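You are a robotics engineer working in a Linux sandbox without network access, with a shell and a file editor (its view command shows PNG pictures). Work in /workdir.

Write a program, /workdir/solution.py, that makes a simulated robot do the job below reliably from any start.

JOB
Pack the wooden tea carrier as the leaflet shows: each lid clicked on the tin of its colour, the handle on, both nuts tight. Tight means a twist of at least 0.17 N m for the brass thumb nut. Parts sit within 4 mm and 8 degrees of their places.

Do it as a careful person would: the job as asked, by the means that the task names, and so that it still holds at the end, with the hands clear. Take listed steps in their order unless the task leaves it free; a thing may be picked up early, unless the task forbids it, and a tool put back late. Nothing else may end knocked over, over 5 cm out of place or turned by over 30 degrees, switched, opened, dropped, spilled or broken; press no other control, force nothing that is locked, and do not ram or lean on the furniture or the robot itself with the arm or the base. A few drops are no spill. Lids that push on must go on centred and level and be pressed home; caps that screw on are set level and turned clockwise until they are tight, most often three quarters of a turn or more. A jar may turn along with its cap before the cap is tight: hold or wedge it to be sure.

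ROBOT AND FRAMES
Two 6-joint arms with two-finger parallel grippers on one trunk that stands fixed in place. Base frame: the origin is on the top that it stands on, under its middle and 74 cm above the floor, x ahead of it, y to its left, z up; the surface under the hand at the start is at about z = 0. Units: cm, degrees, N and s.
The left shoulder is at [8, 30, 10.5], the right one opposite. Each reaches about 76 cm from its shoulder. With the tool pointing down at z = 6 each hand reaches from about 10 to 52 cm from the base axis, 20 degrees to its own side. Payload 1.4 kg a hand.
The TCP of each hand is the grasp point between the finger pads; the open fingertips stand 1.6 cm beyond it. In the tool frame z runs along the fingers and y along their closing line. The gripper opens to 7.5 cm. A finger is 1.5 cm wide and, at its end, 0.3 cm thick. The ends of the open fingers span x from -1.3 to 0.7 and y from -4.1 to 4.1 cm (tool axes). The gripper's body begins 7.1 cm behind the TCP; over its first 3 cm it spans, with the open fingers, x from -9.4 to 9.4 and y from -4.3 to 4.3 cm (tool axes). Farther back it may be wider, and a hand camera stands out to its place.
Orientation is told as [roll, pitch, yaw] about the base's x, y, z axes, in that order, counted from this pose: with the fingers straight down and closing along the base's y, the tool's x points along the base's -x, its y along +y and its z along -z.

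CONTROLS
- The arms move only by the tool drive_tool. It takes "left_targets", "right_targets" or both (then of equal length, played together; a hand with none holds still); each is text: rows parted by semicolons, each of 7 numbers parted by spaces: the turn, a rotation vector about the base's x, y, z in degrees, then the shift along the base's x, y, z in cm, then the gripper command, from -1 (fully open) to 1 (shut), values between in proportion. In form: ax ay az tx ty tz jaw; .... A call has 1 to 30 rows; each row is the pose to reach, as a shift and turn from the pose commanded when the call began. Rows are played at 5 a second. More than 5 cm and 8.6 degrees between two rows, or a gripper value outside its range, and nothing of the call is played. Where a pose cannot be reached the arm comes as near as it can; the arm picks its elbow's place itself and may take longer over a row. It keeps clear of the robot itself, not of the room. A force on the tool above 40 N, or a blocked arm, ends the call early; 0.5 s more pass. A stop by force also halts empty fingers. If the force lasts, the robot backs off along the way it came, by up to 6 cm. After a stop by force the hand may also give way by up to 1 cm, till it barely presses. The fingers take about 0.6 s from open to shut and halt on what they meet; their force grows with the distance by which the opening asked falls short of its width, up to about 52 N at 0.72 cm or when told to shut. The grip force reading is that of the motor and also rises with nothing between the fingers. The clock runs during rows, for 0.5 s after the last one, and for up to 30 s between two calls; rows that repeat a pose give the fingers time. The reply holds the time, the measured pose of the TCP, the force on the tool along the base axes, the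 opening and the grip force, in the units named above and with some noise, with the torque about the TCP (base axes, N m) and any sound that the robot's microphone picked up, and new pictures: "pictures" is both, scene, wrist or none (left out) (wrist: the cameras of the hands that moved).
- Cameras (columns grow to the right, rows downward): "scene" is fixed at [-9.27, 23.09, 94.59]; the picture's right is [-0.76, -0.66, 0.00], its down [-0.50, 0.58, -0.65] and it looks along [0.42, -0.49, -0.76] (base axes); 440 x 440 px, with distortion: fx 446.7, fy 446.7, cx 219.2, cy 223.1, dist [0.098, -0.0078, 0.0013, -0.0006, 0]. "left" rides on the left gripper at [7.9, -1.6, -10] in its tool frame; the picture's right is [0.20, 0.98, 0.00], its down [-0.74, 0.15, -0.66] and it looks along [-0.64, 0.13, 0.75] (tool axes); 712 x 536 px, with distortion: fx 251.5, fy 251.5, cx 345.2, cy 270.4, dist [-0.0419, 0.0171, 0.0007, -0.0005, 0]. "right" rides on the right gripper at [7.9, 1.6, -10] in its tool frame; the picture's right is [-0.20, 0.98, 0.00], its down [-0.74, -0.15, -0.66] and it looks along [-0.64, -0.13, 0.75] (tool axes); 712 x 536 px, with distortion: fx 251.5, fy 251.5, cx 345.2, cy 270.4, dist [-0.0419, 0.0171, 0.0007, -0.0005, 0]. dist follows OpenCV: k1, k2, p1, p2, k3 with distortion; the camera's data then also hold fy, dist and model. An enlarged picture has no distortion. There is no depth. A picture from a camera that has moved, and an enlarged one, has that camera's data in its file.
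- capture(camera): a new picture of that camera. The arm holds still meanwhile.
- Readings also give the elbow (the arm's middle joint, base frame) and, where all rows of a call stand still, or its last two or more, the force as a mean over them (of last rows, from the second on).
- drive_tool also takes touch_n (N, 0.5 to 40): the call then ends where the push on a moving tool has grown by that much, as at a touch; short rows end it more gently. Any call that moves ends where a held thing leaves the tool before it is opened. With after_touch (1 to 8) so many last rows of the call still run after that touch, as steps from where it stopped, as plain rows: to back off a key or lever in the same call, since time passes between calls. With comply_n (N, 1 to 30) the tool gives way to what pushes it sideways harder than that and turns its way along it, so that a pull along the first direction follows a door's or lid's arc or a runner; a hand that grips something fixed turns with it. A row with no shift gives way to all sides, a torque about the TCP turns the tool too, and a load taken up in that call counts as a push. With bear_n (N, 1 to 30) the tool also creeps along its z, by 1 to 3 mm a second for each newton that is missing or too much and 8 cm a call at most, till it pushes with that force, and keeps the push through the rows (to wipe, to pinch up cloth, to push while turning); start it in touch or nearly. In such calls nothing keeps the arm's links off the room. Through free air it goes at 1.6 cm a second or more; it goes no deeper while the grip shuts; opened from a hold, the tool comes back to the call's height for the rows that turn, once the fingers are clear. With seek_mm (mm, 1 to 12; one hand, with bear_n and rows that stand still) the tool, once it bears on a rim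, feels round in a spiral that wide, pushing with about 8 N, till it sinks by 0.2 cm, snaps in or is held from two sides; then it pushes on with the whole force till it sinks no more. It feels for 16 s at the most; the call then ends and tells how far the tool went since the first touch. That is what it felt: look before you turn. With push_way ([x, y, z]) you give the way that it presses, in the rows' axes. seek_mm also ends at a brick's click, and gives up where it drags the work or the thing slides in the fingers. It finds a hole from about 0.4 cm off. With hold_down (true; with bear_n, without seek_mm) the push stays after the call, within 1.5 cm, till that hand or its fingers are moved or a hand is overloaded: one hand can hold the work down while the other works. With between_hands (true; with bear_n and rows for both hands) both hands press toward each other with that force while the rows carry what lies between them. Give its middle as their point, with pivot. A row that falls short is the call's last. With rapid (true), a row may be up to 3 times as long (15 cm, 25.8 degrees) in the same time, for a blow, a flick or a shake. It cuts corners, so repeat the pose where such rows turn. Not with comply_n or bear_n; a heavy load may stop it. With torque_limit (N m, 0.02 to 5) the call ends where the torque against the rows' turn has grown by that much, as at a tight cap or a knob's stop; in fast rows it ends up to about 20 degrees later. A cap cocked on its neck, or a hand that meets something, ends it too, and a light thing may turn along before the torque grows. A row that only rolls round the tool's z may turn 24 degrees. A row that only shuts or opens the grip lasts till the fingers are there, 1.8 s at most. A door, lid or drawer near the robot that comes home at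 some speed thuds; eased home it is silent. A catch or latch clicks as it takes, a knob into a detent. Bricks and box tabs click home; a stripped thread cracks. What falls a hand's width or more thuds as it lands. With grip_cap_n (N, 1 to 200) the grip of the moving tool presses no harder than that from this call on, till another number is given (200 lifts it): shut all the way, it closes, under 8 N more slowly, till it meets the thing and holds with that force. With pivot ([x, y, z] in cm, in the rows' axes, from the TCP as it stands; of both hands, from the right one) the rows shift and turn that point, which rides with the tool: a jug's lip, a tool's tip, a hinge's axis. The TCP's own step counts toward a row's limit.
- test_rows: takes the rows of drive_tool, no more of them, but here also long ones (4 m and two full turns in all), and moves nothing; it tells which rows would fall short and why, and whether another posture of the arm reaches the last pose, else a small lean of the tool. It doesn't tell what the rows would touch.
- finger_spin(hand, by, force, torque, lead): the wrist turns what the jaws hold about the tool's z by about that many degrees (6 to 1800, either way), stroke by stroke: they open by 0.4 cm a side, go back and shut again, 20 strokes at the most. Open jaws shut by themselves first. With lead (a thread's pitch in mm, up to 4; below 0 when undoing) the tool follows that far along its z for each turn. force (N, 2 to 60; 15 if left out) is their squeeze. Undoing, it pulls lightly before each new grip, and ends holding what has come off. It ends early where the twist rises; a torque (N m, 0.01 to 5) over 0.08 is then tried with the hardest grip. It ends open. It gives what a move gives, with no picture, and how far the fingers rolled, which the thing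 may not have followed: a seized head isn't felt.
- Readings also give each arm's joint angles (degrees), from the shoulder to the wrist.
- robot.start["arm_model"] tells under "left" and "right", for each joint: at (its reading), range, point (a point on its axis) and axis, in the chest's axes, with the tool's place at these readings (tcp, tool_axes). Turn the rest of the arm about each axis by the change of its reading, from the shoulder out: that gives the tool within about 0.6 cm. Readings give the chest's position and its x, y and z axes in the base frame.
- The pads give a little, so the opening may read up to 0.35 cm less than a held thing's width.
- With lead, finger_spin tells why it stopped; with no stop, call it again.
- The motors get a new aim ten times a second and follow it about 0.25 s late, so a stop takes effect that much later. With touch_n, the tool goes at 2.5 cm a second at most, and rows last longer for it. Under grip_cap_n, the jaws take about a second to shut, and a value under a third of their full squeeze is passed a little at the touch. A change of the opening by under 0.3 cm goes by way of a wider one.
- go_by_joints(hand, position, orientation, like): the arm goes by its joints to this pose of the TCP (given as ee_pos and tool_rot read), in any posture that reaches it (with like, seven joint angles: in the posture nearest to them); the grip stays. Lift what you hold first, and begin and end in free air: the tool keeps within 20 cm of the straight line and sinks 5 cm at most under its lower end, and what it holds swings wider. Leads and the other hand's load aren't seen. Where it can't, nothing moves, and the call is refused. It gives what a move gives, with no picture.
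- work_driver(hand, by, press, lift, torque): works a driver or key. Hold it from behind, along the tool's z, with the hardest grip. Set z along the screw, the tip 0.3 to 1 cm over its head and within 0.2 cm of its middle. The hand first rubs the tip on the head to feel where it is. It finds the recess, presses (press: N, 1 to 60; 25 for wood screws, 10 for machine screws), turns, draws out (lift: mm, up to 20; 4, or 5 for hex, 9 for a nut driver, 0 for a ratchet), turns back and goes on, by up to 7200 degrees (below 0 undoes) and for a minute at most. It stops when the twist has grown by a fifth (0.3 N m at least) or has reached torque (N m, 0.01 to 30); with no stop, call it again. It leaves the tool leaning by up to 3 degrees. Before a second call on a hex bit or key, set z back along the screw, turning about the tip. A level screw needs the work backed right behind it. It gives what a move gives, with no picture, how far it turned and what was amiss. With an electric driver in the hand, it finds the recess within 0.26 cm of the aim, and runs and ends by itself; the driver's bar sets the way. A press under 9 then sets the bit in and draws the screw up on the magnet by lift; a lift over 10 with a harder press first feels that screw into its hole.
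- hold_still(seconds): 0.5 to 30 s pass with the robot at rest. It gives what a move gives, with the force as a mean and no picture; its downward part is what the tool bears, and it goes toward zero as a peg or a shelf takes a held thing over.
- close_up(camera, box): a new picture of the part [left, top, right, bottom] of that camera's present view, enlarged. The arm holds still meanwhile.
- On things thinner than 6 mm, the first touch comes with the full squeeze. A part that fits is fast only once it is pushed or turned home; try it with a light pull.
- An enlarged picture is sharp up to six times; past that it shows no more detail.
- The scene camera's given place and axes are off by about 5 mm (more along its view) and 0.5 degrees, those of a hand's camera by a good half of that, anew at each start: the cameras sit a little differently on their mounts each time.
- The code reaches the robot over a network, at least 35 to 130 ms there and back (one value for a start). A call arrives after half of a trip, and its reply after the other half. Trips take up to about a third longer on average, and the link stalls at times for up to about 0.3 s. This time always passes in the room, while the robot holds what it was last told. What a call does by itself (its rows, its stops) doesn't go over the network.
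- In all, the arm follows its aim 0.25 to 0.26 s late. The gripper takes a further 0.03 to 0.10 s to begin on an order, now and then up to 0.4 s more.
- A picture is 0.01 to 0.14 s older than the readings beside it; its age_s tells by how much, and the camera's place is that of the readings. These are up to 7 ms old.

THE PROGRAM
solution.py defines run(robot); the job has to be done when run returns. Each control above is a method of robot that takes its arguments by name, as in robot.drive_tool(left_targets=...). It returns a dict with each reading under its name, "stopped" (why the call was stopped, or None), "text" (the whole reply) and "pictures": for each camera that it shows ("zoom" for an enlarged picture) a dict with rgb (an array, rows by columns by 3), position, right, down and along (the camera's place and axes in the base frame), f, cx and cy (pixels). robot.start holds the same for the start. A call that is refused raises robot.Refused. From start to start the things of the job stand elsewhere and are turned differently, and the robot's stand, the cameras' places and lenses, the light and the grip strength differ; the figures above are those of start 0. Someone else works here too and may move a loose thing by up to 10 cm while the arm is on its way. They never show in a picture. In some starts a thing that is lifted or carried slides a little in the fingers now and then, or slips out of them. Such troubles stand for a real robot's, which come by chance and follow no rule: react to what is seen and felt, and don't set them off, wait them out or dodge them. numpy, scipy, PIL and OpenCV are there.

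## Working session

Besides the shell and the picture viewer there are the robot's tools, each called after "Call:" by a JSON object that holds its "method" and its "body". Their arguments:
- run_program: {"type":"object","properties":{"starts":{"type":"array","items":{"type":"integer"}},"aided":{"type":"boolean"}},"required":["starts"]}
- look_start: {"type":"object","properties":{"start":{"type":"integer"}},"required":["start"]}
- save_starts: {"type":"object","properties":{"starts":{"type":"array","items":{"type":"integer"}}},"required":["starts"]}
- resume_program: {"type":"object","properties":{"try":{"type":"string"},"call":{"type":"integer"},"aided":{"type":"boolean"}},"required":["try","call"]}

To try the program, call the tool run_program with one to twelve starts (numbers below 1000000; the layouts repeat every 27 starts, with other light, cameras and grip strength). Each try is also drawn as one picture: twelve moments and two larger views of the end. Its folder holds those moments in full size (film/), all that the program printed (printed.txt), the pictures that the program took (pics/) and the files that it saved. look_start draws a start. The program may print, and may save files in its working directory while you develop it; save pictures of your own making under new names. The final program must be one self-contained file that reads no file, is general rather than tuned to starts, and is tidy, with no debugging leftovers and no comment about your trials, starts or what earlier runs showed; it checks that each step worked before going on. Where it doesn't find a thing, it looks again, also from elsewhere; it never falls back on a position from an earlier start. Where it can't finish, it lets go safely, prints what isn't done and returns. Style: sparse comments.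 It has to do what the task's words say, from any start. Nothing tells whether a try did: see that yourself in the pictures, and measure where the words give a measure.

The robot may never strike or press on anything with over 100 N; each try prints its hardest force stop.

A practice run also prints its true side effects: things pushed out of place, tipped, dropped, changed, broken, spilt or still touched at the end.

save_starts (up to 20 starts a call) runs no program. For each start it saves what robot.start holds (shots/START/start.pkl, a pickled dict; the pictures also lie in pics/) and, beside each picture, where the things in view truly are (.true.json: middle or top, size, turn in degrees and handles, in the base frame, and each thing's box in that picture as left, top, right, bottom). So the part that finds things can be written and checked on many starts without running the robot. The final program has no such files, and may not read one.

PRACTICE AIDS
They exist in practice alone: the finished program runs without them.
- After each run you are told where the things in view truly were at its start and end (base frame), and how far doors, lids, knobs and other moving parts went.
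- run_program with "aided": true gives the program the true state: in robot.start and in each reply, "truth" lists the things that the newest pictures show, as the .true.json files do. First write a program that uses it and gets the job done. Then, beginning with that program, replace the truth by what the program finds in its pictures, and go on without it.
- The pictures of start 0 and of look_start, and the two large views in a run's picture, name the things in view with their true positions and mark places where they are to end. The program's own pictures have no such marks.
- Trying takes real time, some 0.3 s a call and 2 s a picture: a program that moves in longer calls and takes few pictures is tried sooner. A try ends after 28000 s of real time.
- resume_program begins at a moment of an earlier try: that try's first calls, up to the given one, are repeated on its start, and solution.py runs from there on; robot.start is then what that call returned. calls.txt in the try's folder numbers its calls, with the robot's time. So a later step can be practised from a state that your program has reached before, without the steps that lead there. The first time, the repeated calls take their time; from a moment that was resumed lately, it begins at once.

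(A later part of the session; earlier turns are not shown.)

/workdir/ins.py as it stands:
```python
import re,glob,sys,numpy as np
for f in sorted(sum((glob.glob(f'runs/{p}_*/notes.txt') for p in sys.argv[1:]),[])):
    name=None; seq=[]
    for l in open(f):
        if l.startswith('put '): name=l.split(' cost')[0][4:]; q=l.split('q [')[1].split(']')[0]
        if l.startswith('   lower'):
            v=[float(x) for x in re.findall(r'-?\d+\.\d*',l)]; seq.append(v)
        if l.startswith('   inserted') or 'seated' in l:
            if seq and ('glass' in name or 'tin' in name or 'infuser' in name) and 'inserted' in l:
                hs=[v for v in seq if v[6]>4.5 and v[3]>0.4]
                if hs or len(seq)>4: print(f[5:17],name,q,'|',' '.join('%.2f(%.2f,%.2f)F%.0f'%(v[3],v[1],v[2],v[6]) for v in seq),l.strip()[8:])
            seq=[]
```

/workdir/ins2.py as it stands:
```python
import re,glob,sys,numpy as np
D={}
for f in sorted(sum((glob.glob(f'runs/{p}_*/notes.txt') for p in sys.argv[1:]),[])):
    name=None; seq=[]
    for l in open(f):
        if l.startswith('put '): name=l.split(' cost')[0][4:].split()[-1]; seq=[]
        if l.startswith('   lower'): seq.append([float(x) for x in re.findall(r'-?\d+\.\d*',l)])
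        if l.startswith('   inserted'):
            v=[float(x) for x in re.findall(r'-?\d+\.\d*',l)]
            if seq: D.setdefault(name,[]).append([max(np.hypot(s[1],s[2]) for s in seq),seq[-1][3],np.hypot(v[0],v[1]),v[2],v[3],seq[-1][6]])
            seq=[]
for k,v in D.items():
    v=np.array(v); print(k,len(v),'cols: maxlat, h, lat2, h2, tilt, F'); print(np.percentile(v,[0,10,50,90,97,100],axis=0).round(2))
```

View /workdir/runs/029_start103/film.png

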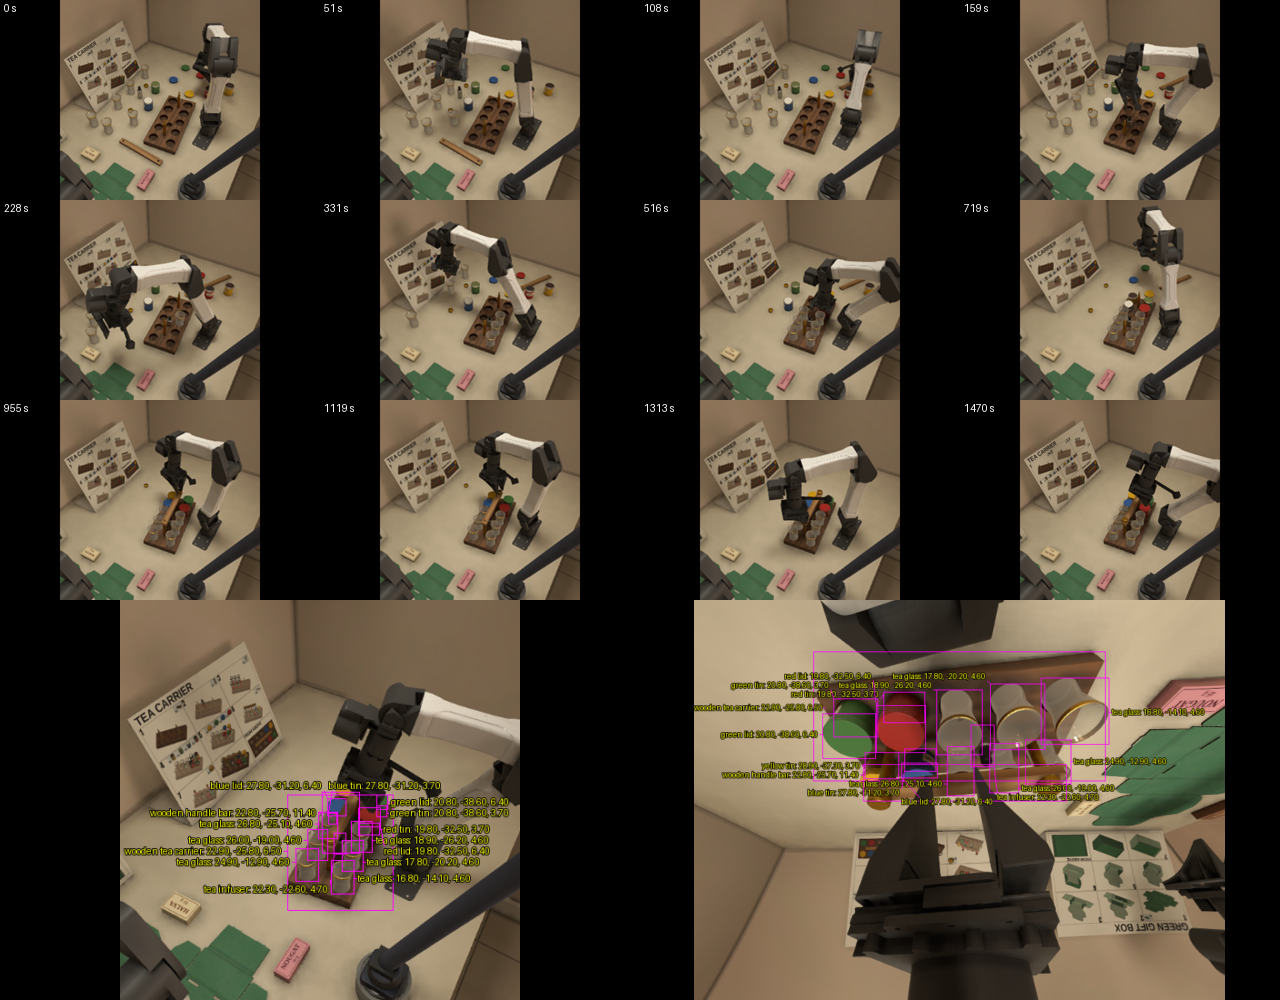

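```bash
cd /workdir; cat > chk.sh <<'EOF'
#!/bin/bash
for r in "$@"; do echo -n "$r snaps $(grep -c 'snap' $r/notes.txt) heard: $(grep -o 'heard[^/]*' $r/notes.txt | sort | uniq -c | tr '\n' ';' | cut -c1-120) "; grep -E "twist|stroke|CHECKPOINT" $r/notes.txt | awk '/twist/{gsub(/[\[\]]/," "); t=$5; next} /stroke/{s=$2; next} /CHECK/{if(s)printf "nut %s turns %s Nm; ", s,t; s=""}'; echo; done
EOF
chmod +x chk.sh; ./chk.sh runs/029*; python3 ins.py 029 | cut -c1-260; python3 ins2.py 029 | head -16
```

```text
runs/029_start102 snaps 4 heard:       4 heard: snap; nut 5.89 turns 0.39 Nm; nut 5.9 turns 0.4 Nm; 
runs/029_start103 snaps 4 heard:       4 heard: snap; nut 5.91 turns 0.38 Nm; nut 5.89 turns 0.41 Nm; 
runs/029_start104 snaps 4 heard:       4 heard: snap; nut 5.92 turns 0.41 Nm; nut 5.9 turns 0.43 Nm; 
runs/029_start105 snaps 4 heard:       4 heard: snap; nut 5.89 turns 0.37 Nm; nut 5.89 turns 0.43 Nm; 
runs/029_start106 snaps 4 heard:       4 heard: snap; nut 5.9 turns 0.39 Nm; nut 5.9 turns 0.37 Nm; 
runs/029_start107 snaps 4 heard:       4 heard: snap; nut 5.89 turns 0.37 Nm; nut 5.89 turns 0.37 Nm; 
029_start102 infuser  18. -11. 129.  62.  90.  44. | 1.63(-0.09,-0.06)F1 1.26(0.03,-0.05)F1 0.83(0.01,-0.06)F1 0.40(0.03,0.00)F0 0.14(0.04,-0.02)F1  [ 0.01 -0.02  0.08] 0.3
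029_start102 glass  20. -20. 131.  68.  90.   1. | 1.73(0.08,0.03)F-0 1.31(-0.04,-0.03)F1 0.86(-0.01,-0.01)F-0 0.44(-0.10,-0.05)F0 0.15(-0.04,-0.04)F-1  [-0.13 -0.04  0.17] 0.4
029_start102 glass  44. -13. 126.  66.  90. -12. | 1.66(0.02,-0.04)F-0 1.26(0.04,-0.05)F1 0.79(-0.01,-0.13)F1 0.49(-0.01,-0.07)F0 0.06(-0.01,-0.12)F2  [-0.06 -0.2   0.06] 0.1
029_start102 glass  58. -14. 126.  61.  80. -58. | 1.70(0.03,0.10)F0 1.31(-0.02,-0.00)F0 0.91(0.07,0.05)F0 0.36(0.10,0.05)F-0 0.01(0.11,0.03)F-2  [0.06 0.   0.05] 0.5
029_start102 glass   6.   2. 114.  69.  86.  32. | 1.59(-0.04,0.03)F-0 1.20(-0.05,0.01)F1 0.84(-0.10,-0.02)F0 0.43(-0.06,0.02)F0 0.14(-0.04,0.01)F-0  [-0.05  0.05  0.13] 0.2
029_start102 glass  46. -10. 125.  63.  98. -93. | 1.57(-0.02,0.05)F-2 1.25(0.03,0.06)F1 1.03(0.06,-0.05)F6 1.60(0.00,0.01)F1 1.18(0.06,0.06)F0 1.03(0.16,-0.03)F11 1.70(-0.07,-0.12)F0 1.27(-0.14,0.02)F-0 0.84(-0.14,0.00)F-1 0.41(-0.12,-0.11)F0 -0.00(-0.15,-0.0
029_start102 glass  48.  14. 100.  71.  94. -24. | 1.66(0.07,0.14)F0 1.13(0.09,0.11)F-1 0.78(-0.01,0.13)F-0 0.40(-0.00,0.13)F-0 0.05(0.02,0.13)F2  [0.01 0.01 0.02] 0.6
029_start102 red tin  -3. -37. 144.  61. 103.  45. | 1.62(-0.10,-0.01)F1 1.20(-0.12,0.03)F0 0.83(-0.09,0.01)F-0 0.44(-0.10,0.05)F0 0.15(-0.11,0.07)F-0  [-0.17  0.11  0.17] 0.1
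029_start102 green tin -40. -19. 135.  63.  92.  46. | 1.55(-0.05,0.03)F0 1.17(-0.09,-0.05)F1 0.73(-0.04,-0.07)F-1 0.33(-0.01,-0.01)F1 0.10(-0.03,-0.03)F10  [-0.1  -0.06  0.15] 0.1
029_start102 blue tin   5. -11. 129.  61.  85. -88. | 1.55(0.01,-0.01)F-0 1.10(0.07,-0.02)F0 0.66(0.06,-0.02)F-0 0.29(0.04,-0.01)F-1 0.09(0.03,-0.04)F5  [-0.   -0.14  0.11] 0.9
029_start102 yellow tin -26.  14. 109.  71.  85.  23. | 1.65(-0.09,0.06)F5 1.58(-0.10,0.02)F12 1.70(-0.02,-0.01)F2 1.36(-0.07,-0.09)F1 0.94(-0.03,-0.10)F1 0.46(-0.05,-0.11)F-0 0.08(-0.03,-0.09)F-0  [-0.14  0.05  0.22] 2.0
029_start103 infuser  22. -18. 134.  60.  99.  59. | 1.62(0.04,0.03)F1 1.20(-0.02,-0.06)F1 0.82(-0.01,-0.09)F-0 0.44(-0.02,-0.09)F-0 0.13(0.00,-0.12)F-0  [-0.05 -0.08  0.12] 0.9
029_start103 glass  17. -19. 131.  70.  89.  -6. | 1.58(0.03,0.05)F0 1.11(0.03,0.00)F0 0.75(0.04,0.07)F-1 0.36(0.05,0.08)F-0 0.07(0.08,0.08)F0  [-0.02  0.04  0.12] 0.3
029_start103 glass  31. -35. 139.  61.  72. -42. | 1.53(-0.09,0.10)F1 1.17(-0.17,-0.01)F1 0.76(-0.14,0.02)F0 0.38(-0.12,-0.07)F1 -0.01(-0.12,-0.04)F2  [-0.09 -0.01 -0.01] 0.2
029_start103 glass  63.  -9. 124.  67.  88. -49. | 1.56(-0.01,-0.03)F2 1.12(0.08,0.04)F-0 0.78(0.07,-0.06)F-0 0.33(0.08,0.03)F1 0.07(0.08,0.03)F0  [ 0.08 -0.09  0.13] 0.7
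029_start103 glass   9.  -2. 117.  66.  89.  23. | 1.57(-0.01,0.04)F1 1.12(-0.07,0.02)F1 0.77(-0.07,0.03)F1 0.37(-0.02,0.03)F0 0.08(-0.07,0.03)F0  [-0.19  0.04  0.11] 0.4
029_start103 glass  35. -10. 124.  63. 113.  79. | 1.72(-0.04,-0.00)F1 1.32(-0.02,0.00)F0 0.95(-0.01,0.00)F-0 0.60(-0.03,0.06)F0 0.18(-0.01,0.04)F0  [-0.08  0.16  0.18] 0.5
029_start103 glass  45.   7. 108.  67.  89. -23. | 1.54(-0.05,-0.03)F0 1.12(-0.06,-0.04)F-1 0.70(0.01,-0.03)F0 0.31(0.01,-0.02)F1 0.02(-0.02,0.00)F3  [-0.01 -0.09  0.  ] 0.3
029_start103 red tin   1. -28. 141.  71.  84. -96. | 1.60(0.01,0.03)F0 1.19(-0.02,-0.03)F0 0.77(0.02,0.08)F-0 0.41(-0.01,-0.04)F0 0.07(0.01,-0.02)F5  [ 0.01 -0.1   0.14] 1.1
029_start103 green tin -39. -13. 132.  62.  90.  44. | 1.58(0.03,-0.06)F2 1.15(0.08,-0.03)F1 0.81(0.05,-0.01)F0 0.39(0.08,-0.03)F1 0.15(0.02,-0.02)F6  [0.06 0.03 0.17] 0.3
029_start103 blue tin   4.  -9. 128.  63.  84. -94. | 1.61(0.01,-0.01)F-1 1.15(0.04,0.02)F0 0.78(-0.02,-0.00)F0 0.33(0.10,0.02)F0 0.12(-0.00,0.03)F3  [-0.   -0.02  0.13] 0.2
029_start103 yellow tin -20.   6. 114.  62.  90.  18. | 1.61(-0.01,0.03)F0 1.21(0.08,-0.01)F0 0.86(-0.05,0.01)F-1 0.45(0.02,0.01)F1 0.21(0.03,0.02)F-1  [-0.08  0.07  0.24] 1.5
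029_start104 infuser   5.  -6. 125.  59.  90.  35. | 1.54(0.01,-0.04)F2 1.16(-0.01,-0.05)F1 0.71(0.01,-0.04)F-0 0.34(-0.00,-0.04)F0 0.08(0.03,-0.04)F1  [-0.   -0.02 -0.01] 0.6
029_start104 glass   7. -16. 128.  65.  90.  -8. | 1.52(-0.07,-0.03)F2 1.20(0.00,-0.04)F-1 0.80(0.08,-0.04)F1 0.39(0.05,-0.05)F1 0.08(0.02,-0.04)F-0  [-0.03 -0.02  0.12] 0.3
029_start104 glass  30. -12. 125.  64.  90. -22. | 1.61(0.03,0.00)F-0 1.20(0.09,0.04)F0 0.82(0.08,0.03)F-0 0.45(0.07,0.10)F0 0.18(0.08,0.05)F-0  [0.02 0.03 0.22] 0.4
029_start104 glass  50.  -7. 121.  64.  89. -55. | 1.53(-0.03,-0.07)F-1 1.16(-0.02,-0.05)F-0 0.78(0.01,-0.04)F0 0.33(-0.03,-0.04)F-0 0.11(0.04,-0.03)F0  [ 0.03 -0.16  0.16] 0.6
029_start104 glass  -2.   2. 113.  62.  89.  20. | 1.61(-0.08,-0.02)F0 1.12(-0.03,-0.03)F0 0.71(-0.01,-0.02)F-1 0.37(-0.04,-0.05)F-0 0.06(-0.08,-0.05)F0  [-0.18  0.01  0.11] 0.6
029_start104 glass   26.   -8.  122.   63.   89. -109. | 1.60(0.08,0.02)F0 1.25(0.00,0.00)F0 0.76(-0.00,-0.04)F-1 0.42(-0.00,-0.11)F0 0.06(0.04,-0.00)F0  [ 0.13 -0.1   0.11] 0.6
029_start104 glass  36.  15.  98.  70.  94. -32. | 1.65(0.11,-0.00)F0 1.23(0.02,0.02)F-0 0.78(0.01,-0.01)F-0 0.40(0.06,0.00)F0 0.04(0.07,-0.02)F0  [-0.03 -0.02  0.1 ] 0.1
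029_start104 red tin  -8. -24. 138.  65.  84. -98. | 1.52(0.05,0.04)F1 1.14(0.06,-0.01)F-1 0.70(0.01,0.06)F1 0.37(0.06,0.06)F1 0.15(0.05,0.04)F2  [ 0.03 -0.02  0.16] 1.0
029_start104 green tin -47.  -5. 126.  61.  86.  35. | 1.48(0.00,-0.03)F0 1.13(0.01,-0.05)F1 0.70(0.01,-0.05)F0 0.29(0.02,-0.07)F1 0.08(0.01,-0.07)F4  [0.04 0.07 0.15] 0.4
029_start104 blue tin  -6.  -5. 124.  59.  84. -96. | 1.64(0.02,0.04)F1 1.17(-0.03,-0.01)F-0 0.79(0.02,0.01)F0 0.33(-0.03,0.03)F-1 0.13(0.02,0.00)F6  [ 0.04 -0.01  0.14] 0.4
029_start104 yellow tin -28.   8. 111.  58.  91.  17. | 1.57(-0.01,0.02)F-1 1.22(-0.01,-0.03)F0 0.75(-0.06,-0.01)F1 0.42(-0.11,-0.03)F0 0.10(-0.02,-0.02)F-0  [-0.13  0.1   0.16] 1.2
029_start105 infuser -12. -12. 130.  64.  90.  23. | 1.50(0.00,-0.04)F1 1.12(0.02,-0.05)F0 0.59(0.03,-0.02)F-0 0.28(0.02,-0.03)F0 -0.08(0.04,-0.03)F2  [-0.01  0.   -0.17] 1.1
029_start105 glass  16. -23. 133.  71.  89. -39. | 1.69(0.06,-0.05)F-0 1.39(0.07,-0.03)F0 0.92(0.09,-0.01)F1 0.59(0.10,-0.07)F-0 0.12(0.09,-0.06)F0  [ 0.01 -0.2   0.18] 0.4
029_start105 glass -37. -30. 137.  74.  92.  80. | 1.65(0.01,0.04)F1 1.21(0.14,0.12)F0 0.84(0.07,0.05)F1 0.44(0.09,0.07)F0 0.10(0.10,0.09)F0  [0.12 0.13 0.15] 0.3
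029_start105 glass  43. -23. 133.  71.  88. -65. | 1.70(0.03,-0.02)F0 1.16(0.02,0.07)F1 0.75(0.12,0.01)F1 0.30(0.06,-0.01)F-0 0.09(0.11,0.09)F0  [ 0.11 -0.09  0.09] 0.4
029_start105 glass   5.  -2. 118.  66.  90.  -6. | 1.69(0.05,0.01)F-0 1.29(-0.01,-0.03)F0 0.84(0.04,0.04)F1 0.32(-0.03,-0.01)F0 0.17(0.05,-0.07)F-0  [-0.05 -0.02  0.19] 0.4
029_start105 glass -20.  -3. 118.  67.  91.  37. | 1.54(-0.08,-0.02)F0 1.11(-0.07,0.04)F1 0.72(-0.07,-0.00)F1 0.30(-0.03,-0.03)F0 0.04(-0.02,-0.05)F7 -0.01(-0.01,0.02)F6  [-0.05  0.09  0.11] 0.8
029_start105 glass  30.   4. 114.  70.  95. -40. | 1.50(-0.02,-0.07)F-0 1.05(-0.07,-0.00)F1 0.74(-0.04,0.03)F0 0.33(-0.02,-0.06)F1 0.02(0.02,-0.03)F0  [-0.05 -0.07  0.06] 0.6
029_start105 red tin -41. -23. 137.  55.  93.   8. | 1.58(0.01,-0.02)F-1 1.23(-0.05,-0.01)F0 0.81(-0.07,0.10)F0 0.41(-0.01,0.06)F1 0.10(-0.01,0.04)F6  [-0.01  0.05  0.1 ] 0.8
029_start105 green tin -58.  -3. 123.  60.  91.  29. | 1.51(-0.08,0.07)F0 1.17(-0.02,0.05)F-0 0.74(-0.01,0.04)F0 0.43(0.03,0.01)F-0 0.06(0.06,-0.00)F3  [0.05 0.03 0.15] 0.9
029_start105 blue tin -38.  -6. 126.  61.  91.  87. | 1.70(0.03,0.01)F-0 1.37(0.11,-0.05)F-0 0.89(0.06,-0.05)F2 0.45(0.19,0.01)F0 0.26(0.16,-0.04)F9  [ 0.09 -0.12  0.24] 0.8
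029_start105 yellow tin -40.  12. 108.  62.  90.   2. | 1.69(-0.03,-0.06)F2 1.31(0.04,-0.03)F0 0.97(0.06,-0.04)F0 0.55(0.03,-0.06)F-0 0.11(0.03,-0.02)F0  [-0.06  0.04  0.17] 1.2
029_start106 infuser  -9. -10. 129.  64.  90.  27. | 1.58(-0.05,0.07)F-0 1.12(-0.01,0.03)F0 0.76(-0.02,0.05)F0 0.27(0.01,0.10)F0 -0.03(0.01,0.04)F0  [ 0.01  0.01 -0.08] 0.9
029_start106 glass  15. -27. 135.  69.  86. -31. | 1.55(0.07,-0.08)F0 1.10(-0.07,-0.13)F0 0.74(-0.08,-0.12)F0 0.29(0.06,-0.07)F-1 0.15(0.06,-0.07)F1  [-0.04 -0.13  0.2 ] 0.2
029_start106 glass -26. -29. 136.  78.  96. 101. | 1.57(0.04,0.01)F2 1.16(0.00,-0.02)F1 0.82(0.06,-0.09)F0 0.39(-0.06,-0.04)F1 0.19(-0.00,0.02)F0  [0.08 0.1  0.19] 0.6
029_start106 glass  43. -19. 131.  70.  90. -55. | 1.48(-0.11,-0.05)F-0 1.16(-0.01,-0.14)F-1 0.79(-0.00,-0.11)F0 0.37(0.01,-0.15)F-0 0.05(0.01,-0.12)F0  [-0.03 -0.24  0.09] 0.9
029_start106 glass   5.   0. 115.  68.  90.   4. | 1.66(-0.05,-0.12)F0 1.37(0.02,-0.07)F0 1.02(0.05,0.01)F2 0.49(0.04,0.05)F-2 0.08(-0.03,0.07)F-0  [-0.07  0.06  0.11] 0.8
029_start106 glass -12. -10. 124.  60.  98.  39. | 1.58(0.10,-0.04)F1 1.18(-0.05,0.06)F-0 0.72(0.06,0.03)F1 0.40(-0.01,0.05)F-2 0.04(-0.02,-0.00)F0  [-0.13  0.16  0.06] 1.2
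029_start106 glass  20.  -8. 122.  59.  82. -32. | 1.60(-0.08,-0.02)F1 1.13(0.12,-0.00)F-0 0.81(0.03,-0.01)F1 0.33(-0.03,-0.00)F-2 0.10(-0.04,0.08)F-1  [-0.04  0.04  0.08] 0.1
029_start106 red tin -34. -35. 146.  51.  98.  24. | 1.52(0.08,-0.01)F-0 0.99(0.06,0.01)F0 0.73(0.02,-0.04)F2 0.30(-0.01,0.00)F1 0.09(-0.03,-0.09)F5  [-0.06  0.02  0.12] 1.0
029_start106 green tin -58.  -4. 124.  62.  90.  38. | 1.75(0.08,0.07)F1 1.28(0.03,0.11)F-2 0.87(-0.02,0.06)F0 0.41(-0.01,0.04)F0 0.07(0.01,0.08)F1  [0.06 0.07 0.11] 0.6
029_start106 blue tin  -20.   -6.  125.   65.   84. -103. | 1.64(0.10,-0.03)F0 1.28(0.02,-0.11)F-0 0.83(0.08,-0.08)F0 0.33(-0.03,-0.15)F-0 0.12(-0.04,-0.08)F-0  [-0.03 -0.04  0.11] 0.4
029_start106 yellow tin -39.  11. 108.  63.  90.  12. | 1.51(0.02,0.10)F-0 1.02(0.02,0.06)F2 0.70(0.04,0.07)F0 0.39(-0.00,0.11)F1 0.07(-0.01,0.13)F3  [-0.25  0.22  0.15] 1.7
029_start107 infuser -12.  -8. 127.  62.  90.  20. | 1.58(-0.03,0.03)F1 1.22(0.00,0.02)F0 0.77(0.01,-0.04)F1 0.41(0.03,0.02)F0 0.06(0.03,-0.01)F1  [-0.05 -0.    0.03] 0.4
029_start107 glass  11. -20. 132.  70.  90. -32. | 1.53(-0.02,-0.03)F0 1.14(0.01,-0.02)F-1 0.74(-0.04,-0.06)F0 0.30(-0.03,-0.03)F-0 0.12(-0.04,-0.05)F1  [-0.19 -0.13  0.17] 0.3
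029_start107 glass -38. -25. 135.  72.  90.  84. | 1.61(-0.00,-0.10)F1 1.26(-0.07,-0.03)F0 0.83(-0.07,0.03)F-1 0.41(-0.05,0.01)F1 0.07(-0.06,-0.01)F1  [0.07 0.15 0.13] 1.0
029_start107 glass  39. -22. 133.  70.  90. -64. | 1.63(0.01,0.02)F1 1.14(0.01,0.03)F0 0.80(-0.04,0.01)F0 0.34(0.04,0.06)F1 -0.01(-0.04,0.02)F2  [-0.01 -0.17  0.01] 1.1
029_start107 glass   3.   0. 115.  65.  91.  -3. | 1.65(0.08,0.02)F1 1.24(0.03,0.03)F0 0.81(0.03,0.00)F-0 0.44(0.01,-0.03)F0 0.01(0.02,-0.02)F1 0.01(-0.01,-0.01)F0  [-0.2  -0.03  0.05] 0.9
029_start107 glass -23.   5. 112.  70.  86.  38. | 1.63(0.09,-0.03)F0 1.29(0.10,-0.02)F1 0.83(0.07,-0.01)F2 0.43(0.09,0.01)F1 0.10(0.09,-0.06)F0  [0.06 0.02 0.15] 0.4
029_start107 glass  12. -16. 130.  50.  74. -36. | 1.67(0.02,0.01)F0 1.29(0.02,0.04)F1 0.92(0.00,0.03)F0 0.49(0.02,0.03)F0 0.14(-0.00,0.02)F1  [-0.    0.04  0.17] 0.6
029_start107 red tin -39. -24. 139.  50.  95.  15. | 1.63(-0.07,0.07)F-1 1.24(-0.04,0.04)F1 0.81(-0.09,-0.00)F-0 0.40(-0.04,-0.03)F-2 0.08(-0.02,-0.04)F2  [-0.04 -0.03  0.09] 0.2
029_start107 green tin -57.   1. 120.  61.  90.  34. | 1.55(0.05,0.00)F0 1.12(0.00,0.03)F0 0.81(0.01,0.05)F0 0.40(0.03,0.04)F1 0.12(-0.01,0.08)F1  [-0.05  0.06  0.12] 0.3
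029_start107 blue tin  -22.   -4.  123.   63.   85. -110. | 1.53(-0.01,0.02)F0 1.11(0.03,-0.00)F1 0.74(-0.01,0.03)F0 0.31(-0.01,0.02)F0 0.10(0.01,0.08)F5  [ 0.07  0.24 -0.  ] 1.2
029_start107 yellow tin -39.  15. 104.  63.  91.   8. | 1.58(-0.00,-0.03)F0 1.18(0.04,-0.02)F1 0.79(0.05,-0.07)F-1 0.31(0.05,-0.05)F1 0.08(-0.02,0.01)F0  [-0.1   0.06  0.11] 1.4
infuser 6 cols: maxlat, h, lat2, h2, tilt, F
[[ 0.04 -0.08  0.01 -0.17  0.3  -0.2 ]
 [ 0.05 -0.06  0.01 -0.12  0.35  0.15]
 [ 0.08  0.07  0.02  0.01  0.75  0.7 ]
 [ 0.11  0.14  0.07  0.1   1.    1.3 ]
 [ 0.12  0.14  0.09  0.11  1.07  1.44]
 [ 0.12  0.14  0.09  0.12  1.1   1.5 ]]
glass 36 cols: maxlat, h, lat2, h2, tilt, F
[[ 0.04 -0.01  0.01 -0.12  0.1  -2.3 ]
 [ 0.07  0.    0.04  0.02  0.2  -0.5 ]
 [ 0.11  0.08  0.13  0.11  0.45  0.4 ]
 [ 0.15  0.16  0.21  0.18  0.95  2.  ]
 [ 0.17  0.18  0.24  0.2   1.19  2.58]
 [ 0.18  0.19  0.38  0.22  2.4   6.5 ]]
tin 24 cols: maxlat, h, lat2, h2, tilt, F
[[ 0.04  0.06  0.02  0.    0.1  -0.6 ]
```

```bash
cd /workdir && cat src/a_kin.py; sed -n 1,95p src/b_view.py
```

```text
"""Packs the tea carrier with the right arm, guided by its hand camera. Units: cm, degrees, N."""
import itertools

import cv2
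import numpy as np
from scipy.spatial.transform import Rotation

# ---------------------------------------------------------------- geometry

X, Y, Z = np.eye(3)


def turn(axis, degrees):
    a = np.radians(np.asarray(degrees, float))
    i, j = (axis + 1) % 3, (axis + 2) % 3
    R = np.zeros(a.shape + (3, 3))
    R[..., axis, axis] = 1
    R[..., i, i] = R[..., j, j] = np.cos(a)
    R[..., j, i], R[..., i, j] = np.sin(a), -np.sin(a)
    return R


def rot(vector):
    return Rotation.from_rotvec(vector, degrees=True).as_matrix()


def rotvec(R):
    return Rotation.from_matrix(R).as_rotvec(degrees=True)


def pose(p=(0, 0, 0), R=np.eye(3)):
    p, R = np.asarray(p, float), np.asarray(R, float)
    T = np.zeros(np.broadcast_shapes(p.shape[:-1], R.shape[:-2]) + (4, 4))
    T[..., :3, :3], T[..., :3, 3], T[..., 3, 3] = R, p, 1
    return T


def inverse(T):
    return np.linalg.inv(T)


def apply(T, P):
    return np.asarray(P, float) @ np.swapaxes(T[..., :3, :3], -1, -2) + (T[..., None, :3, 3] if T.ndim > 2 else T[:3, 3])


def shifted(T, d):
    return pose(T[..., :3, 3] + d, T[..., :3, :3])


def nudged(T, twist):
    return pose(T[:3, 3] + twist[:3], rot(twist[3:]) @ T[:3, :3])


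def turned_about(T, point, R):
    return pose(point, R) @ pose(-point) @ T


def difference(A, B):
    return np.r_[A[:3, 3] - B[:3, 3], rotvec(A[:3, :3] @ B[:3, :3].T)]


def norm(v):
    return np.linalg.norm(v, axis=-1)


def unit(v):
    return v / (norm(v)[..., None] + 1e-12)


def heading(v):
    return np.degrees(np.arctan2(v[..., 1], v[..., 0]))


def wrap(a):
    return (a + 180) % 360 - 180


def tilt(T):
    return np.degrees(np.arccos(np.clip(T[..., 2, 2], -1, 1)))


def aligning(a, b):
    """The shortest rotation from the direction a to the direction b."""
    axis = np.cross(a, b)
    return rot(unit(axis) * np.degrees(np.arctan2(norm(axis), a @ b)))


def ring(n):
    a = 2 * np.pi * (np.arange(n) + 0.5) / n
    return np.c_[np.cos(a), np.sin(a), np.zeros(n)]


# ---------------------------------------------------------------- the arm

DOWN = np.diag([-1.0, 1.0, -1.0])
ARM_AXIS = np.array([6.0, -30.0, 10.5])
SHOULDER, UPPER, FORE, WRIST, TOOL = 2.0, 26.4, np.array([24.5, 0, 6.0]), 7.4, np.array([4.4, 0, 16.63])
JOINT_LOW = np.array([-146.0, -86, 33, -86.5, 4, -116.5])
JOINT_HIGH = np.array([171.0, 116, 173, 87.3, 176, 116.5])
JOINT_MARGIN = 0.3

# The arm's errors: joint offsets, camera mount, tilt and height of the base, link lengths, sag.
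OFFSET, MOUNT, BASE, LINKS, SAG = slice(0, 6), slice(6, 12), slice(12, 15), slice(15, 17), slice(17, 22)
ERROR_SPREAD = np.array([1e-3, 2, 2, 3, 3, 3, .3, .3, .3, .3, .3, .3, .8, .8, .8, .2, .2, .6, .6, .6, .3, .3])
NO_ERRORS = np.zeros(len(ERROR_SPREAD))
JOINT_PLAY = np.array([.12, .08, .1, .12, .12, .15])


def forward(q, errors=NO_ERRORS):
    q = np.asarray(q, float)
    upper = np.sin(np.radians(q[..., 1]))
    fore = np.sin(np.radians(q[..., 1] + q[..., 2] - 14))
    lean = np.sin(np.radians(q[..., 1] + q[..., 2] + q[..., 3]))
    side = np.sin(np.radians(q[..., 4] - 90))
    s, zero = errors[SAG], 0 * upper
    q = q + errors[OFFSET] + np.stack([zero, s[0] * upper + s[1] * fore, s[2] * fore, s[3] * lean, s[4] * side, zero], -1)
    R = turn(0, errors[BASE][0]) @ turn(1, errors[BASE][1]) @ turn(2, q[..., 0])
    p = ARM_AXIS + errors[BASE][2] * Z + R @ (SHOULDER * X)
    R = R @ turn(1, q[..., 1])
    p = p + R @ ((UPPER + errors[LINKS][0]) * Z)
    R = R @ turn(1, q[..., 2] - 90)
    p = p + R @ (FORE + errors[LINKS][1] * X)
    R = R @ turn(1, q[..., 3] - 90)
    p = p - R @ (WRIST * Z)
    R = R @ turn(0, 90 - q[..., 4]) @ turn(2, -q[..., 5]) @ DOWN
    return pose(p + R @ TOOL, R)


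def nominal_joints(T):
    R = T[..., :3, :3]
    w = T[..., :3, 3] - R @ TOOL - ARM_AXIS
    q1 = heading(w)
    L = turn(2, -q1) @ R
    side = np.degrees(np.arcsin(np.clip(L[..., 1, 2], -1, 1)))
    lean = np.degrees(np.arctan2(L[..., 0, 2], -L[..., 2, 2]))
    q6 = -heading((turn(0, -side) @ turn(1, lean) @ L @ DOWN)[..., 0])
    u = norm(w[..., :2]) - SHOULDER - WRIST * np.sin(np.radians(lean))
    v = w[..., 2] + WRIST * np.cos(np.radians(lean))
    fore = norm(FORE)
    bend = np.arccos(np.clip((u * u + v * v - UPPER ** 2 - fore ** 2) / (2 * UPPER * fore), -1, 1))
    q2 = np.degrees(np.arctan2(u, v) - np.arctan2(fore * np.sin(bend), UPPER + fore * np.cos(bend)))
    q3 = np.degrees(bend + np.arctan2(FORE[2], FORE[0]))
    return np.stack([q1, q2, q3, 180 - lean - q2 - q3, 90 - side, q6], -1)


def joints_for(T, errors):
    """The joint readings at which the tool truly is at T."""
    q = nominal_joints(T)
    for _ in range(4):
        q = nominal_joints(T @ inverse(forward(q, errors)) @ forward(q))
    return q


def joint_room(q):
    return np.minimum(q - JOINT_LOW, JOINT_HIGH - q).min(-1)


def eased(T, errors):
    """The poses T, leaned outward as far as the wrist needs to reach them, and that lean."""
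    lean = 0.0
    for _ in range(3):
        q = joints_for(T, errors)
        more = np.maximum(q[..., 3] - JOINT_HIGH[3] + 2 * JOINT_MARGIN, 0) / 1.25
        facing = turn(2, q[..., 0])
        T = pose(T[..., :3, 3], facing @ turn(1, -more) @ np.swapaxes(facing, -1, -2) @ T[..., :3, :3])
        lean = lean + more
    return T, lean


def hand_pose(p, yaw, lean=0.0):
    return pose(p, turn(2, yaw) @ turn(1, -np.asarray(lean, float)) @ DOWN)


# ---------------------------------------------------------------- the hand

# Sections of a finger: z, least x, thickness beyond the closing face.
FINGER = np.array([[1.6, -0.45, 0.3], [0.8, -1.3, 0.45], [-1.2, -3.0, 0.9], [-3.2, -5.3, 1.95],
                   [-4.2, -6.9, 2.5], [-5.0, -9.4, 3.1], [-7.0, -9.4, 3.1]])
FINGER_FRONT = 0.7
FULL_OPENING = 7.5


def finger_corners(width, side):
    return np.array([[x, side * (width / 2 + y), z] for z, back, thick in FINGER
                     for x in (back, FINGER_FRONT) for y in (0, thick)])


def box_corners(low, high):
    return np.array(list(itertools.product(*zip(low, high))), float)


def box_points(low, high, spacing):
    """Points on the faces of a box."""
    axes = [np.linspace(a, b, int(np.ceil((b - a) / spacing)) + 1) for a, b in zip(low, high)]
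    P = np.array(list(itertools.product(*axes)))
    return P[((P == low) | (P == high))[:, np.array(low) != high].any(1)]


FINGER_SKIN = np.concatenate([
    box_points((np.interp(-z, -FINGER[:, 0], FINGER[:, 1]), 0, z),
               (FINGER_FRONT, np.interp(-z, -FINGER[:, 0], FINGER[:, 2]), z), 0.75)
    for z in np.arange(1.6, -7, -0.6)])
BODY_SKIN = np.concatenate([box_points((-9.4, -4.3, -9.4), (0.9, 4.3, -6.9), 1.3),
                            box_points((6.4, 0.1, -11.6), (9.4, 3.1, -8.6), 1.0),
                            box_points((0.9, 0, -11), (6.4, 2, -9.6), 1.5)])
LINK_RADIUS = 3.8


def hand_skin(width):
    finger = FINGER_SKIN + Y * width / 2
    return np.concatenate([finger, finger * [1, -1, 1], BODY_SKIN])


def link_points(q, tool):
    """Points along the middle of the upper arm, the forearm and the wrist."""
    out = turn(2, q[:, 0]) @ X
    a, b = np.radians(q[:, 1:2]), np.radians(q[:, 1:2] + q[:, 2:3] - 90)
    shoulder = ARM_AXIS + SHOULDER * out
    elbow = shoulder + UPPER * (np.sin(a) * out + np.cos(a) * Z)
    wrist = elbow + (FORE[0] * np.cos(b) + FORE[2] * np.sin(b)) * out + (FORE[2] * np.cos(b) - FORE[0] * np.sin(b)) * Z
    hub, neck = np.swapaxes(apply(tool, [-TOOL, (-TOOL[0], 0, -12)]), 0, 1)
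    spans = ((shoulder, elbow, 10), (elbow, wrist, 10), (wrist, hub, 3), (hub, neck, 2))
    return np.stack([a + (b - a) * (i + 1) / n for a, b, n in spans for i in range(n)], 1)
# ---------------------------------------------------------------- pictures

class View:
    """A picture with the true pose of its camera as far as it is known."""

    def __init__(self, picture, mount, width):
        self.rgb = np.ascontiguousarray(picture["rgb"])
        self.f, self.centre = picture["f"], np.array([picture["cx"], picture["cy"]])
        self.dist = picture.get("dist", [0] * 5)
        self.mount, self.width = mount, width
        self.q = nominal_joints(camera_pose(picture) @ inverse(mount))
        self.number = picture.get("number")  #DBG
        self.smooth = cv2.GaussianBlur(self.rgb.astype(np.float32), (0, 0), 0.7)
        self.size = np.array(self.rgb.shape[1::-1])
        self.white = None
        self.place(NO_ERRORS)

    def camera_at(self, errors, play=0.0):
        return forward(self.q + play, errors) @ nudged(self.mount, errors[MOUNT])

    def place(self, errors):
        self.tool, self.camera = forward(self.q, errors), self.camera_at(errors)
        self.covered = None
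        return self

    @property
    def eye(self):
        return self.camera[:3, 3]

    def project(self, P):
        C = (P - self.eye) @ self.camera[:3, :3]
        depth = np.maximum(C[..., 2], 1e-3)
        x, y = np.clip(C[..., 0] / depth, -9, 9), np.clip(C[..., 1] / depth, -9, 9)
        k1, k2, p1, p2 = self.dist[:4]
        r2 = np.minimum(x * x + y * y, 4)
        gain = 1 + k1 * r2 + k2 * r2 * r2
        uv = np.stack([x * gain + 2 * p1 * x * y + p2 * (r2 + 2 * x * x),
                       y * gain + 2 * p2 * x * y + p1 * (r2 + 2 * y * y)], -1)
        return np.where(C[..., 2:] > 0.5, uv * self.f + self.centre, -1e4)

    def sample(self, image, uv):
        flat = uv.reshape(-1, uv.shape[-2] if uv.ndim > 2 else 1, 2).astype(np.float32)
        parts = [cv2.remap(image, flat[i:i + 30000], None, cv2.INTER_LINEAR, borderMode=cv2.BORDER_REPLICATE)
                 for i in range(0, len(flat), 30000)]
        return np.concatenate(parts).reshape(uv.shape[:-1] + image.shape[2:])

    def hand_mask(self):
        if self.covered is None:
            mask = np.zeros(self.rgb.shape[:2], np.uint8)
            bodies = [box_corners((-9.4, -4.5, -9.4), (0.9, 4.5, -6.2)), box_corners((-7.3, -2.9, -14), (-1.5, 2.9, -9))]
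            for side in (-1, 1):
                corners = finger_corners(self.width, side)
                bodies += [corners[i:i + 8] for i in range(0, len(corners) - 4, 4)]
            for body in bodies:
                uv = self.project(apply(self.tool, body))
                cv2.fillConvexPoly(mask, cv2.convexHull(uv[uv[:, 0] > -9e3].round().astype(np.int32)), 1)
            gap = cv2.distanceTransform(1 - mask, cv2.DIST_L2, 3)
            self.covered = (gap < 0.018 * self.f).astype(np.float32)
        return self.covered

    def shows(self, P, border=3):
        uv = self.project(P)
        inside = ((uv > border) & (uv < self.size - 1 - border)).all(-1)
        return inside & (self.sample(self.hand_mask(), uv) < 0.5)

    def find_edges(self, P, tangent, sign, reach):
        """For each model point the nearby picture edge: offset along the normal, the normal, the contrast."""
        uv = self.project(P)
        along = unit(self.project(P + 0.02 * tangent) - uv)
        normal = np.c_[-along[:, 1], along[:, 0]]
        step = max(0.5, reach / 10)
        s = np.arange(-reach - 2 * step, reach + 2.01 * step, step)
        image = self.smooth if step <= 0.8 else cv2.GaussianBlur(self.smooth, (0, 0), 0.7 * step)
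        line = uv[:, None] + s[None, :, None] * normal[:, None]
        left, middle, right = (self.sample(image, line + k * along[:, None]) for k in (-1.2, 0, 1.2))
        profile = (left + middle + right) / 3
        change = profile[:, 2:] - profile[:, :-2]
        grey = change @ np.float32([0.4, 0.4, 0.2])
        colour = norm(change - grey[..., None])
        slope = np.where(sign[:, None] == 0, np.hypot(grey, 0.8 * colour), grey * sign[:, None])
        level = profile[:, 2:-2].mean(-1) + 25
        peak = (slope[:, 1:-1] >= slope[:, :-2]) & (slope[:, 1:-1] >= slope[:, 2:])
        peak &= norm(right - left)[:, 2:-2] / 2.4 < 0.6 * norm(change)[:, 1:-1] / (2 * step)
        contrast = np.where(peak, slope[:, 1:-1], 0) / level
        score = np.sqrt(np.maximum(contrast, 0)) * np.exp(-0.5 * (s[2:-2] / (0.8 * reach)) ** 2)
        rows, i = np.arange(len(P)), score.argmax(1)
        a, b, c = slope[rows, i], slope[rows, i + 1], slope[rows, i + 2]
        offset = s[i + 2] + step * np.clip(0.5 * (a - c) / np.minimum(a - 2 * b + c, -1e-6), -1, 1)
        return offset, normal, contrast[rows, i]

    def plane(self, grid, z):
        """The picture as seen straight down on the level z, and where that is valid."""
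        uv = cv2.resize(self.project(grid.knots + z * Z).astype(np.float32), grid.size, interpolation=cv2.INTER_LINEAR)
        valid = cv2.remap(1 - self.hand_mask(), uv, None, cv2.INTER_NEAREST)
        return cv2.remap(self.smooth, uv, None, cv2.INTER_LINEAR, borderMode=cv2.BORDER_REPLICATE), valid
```

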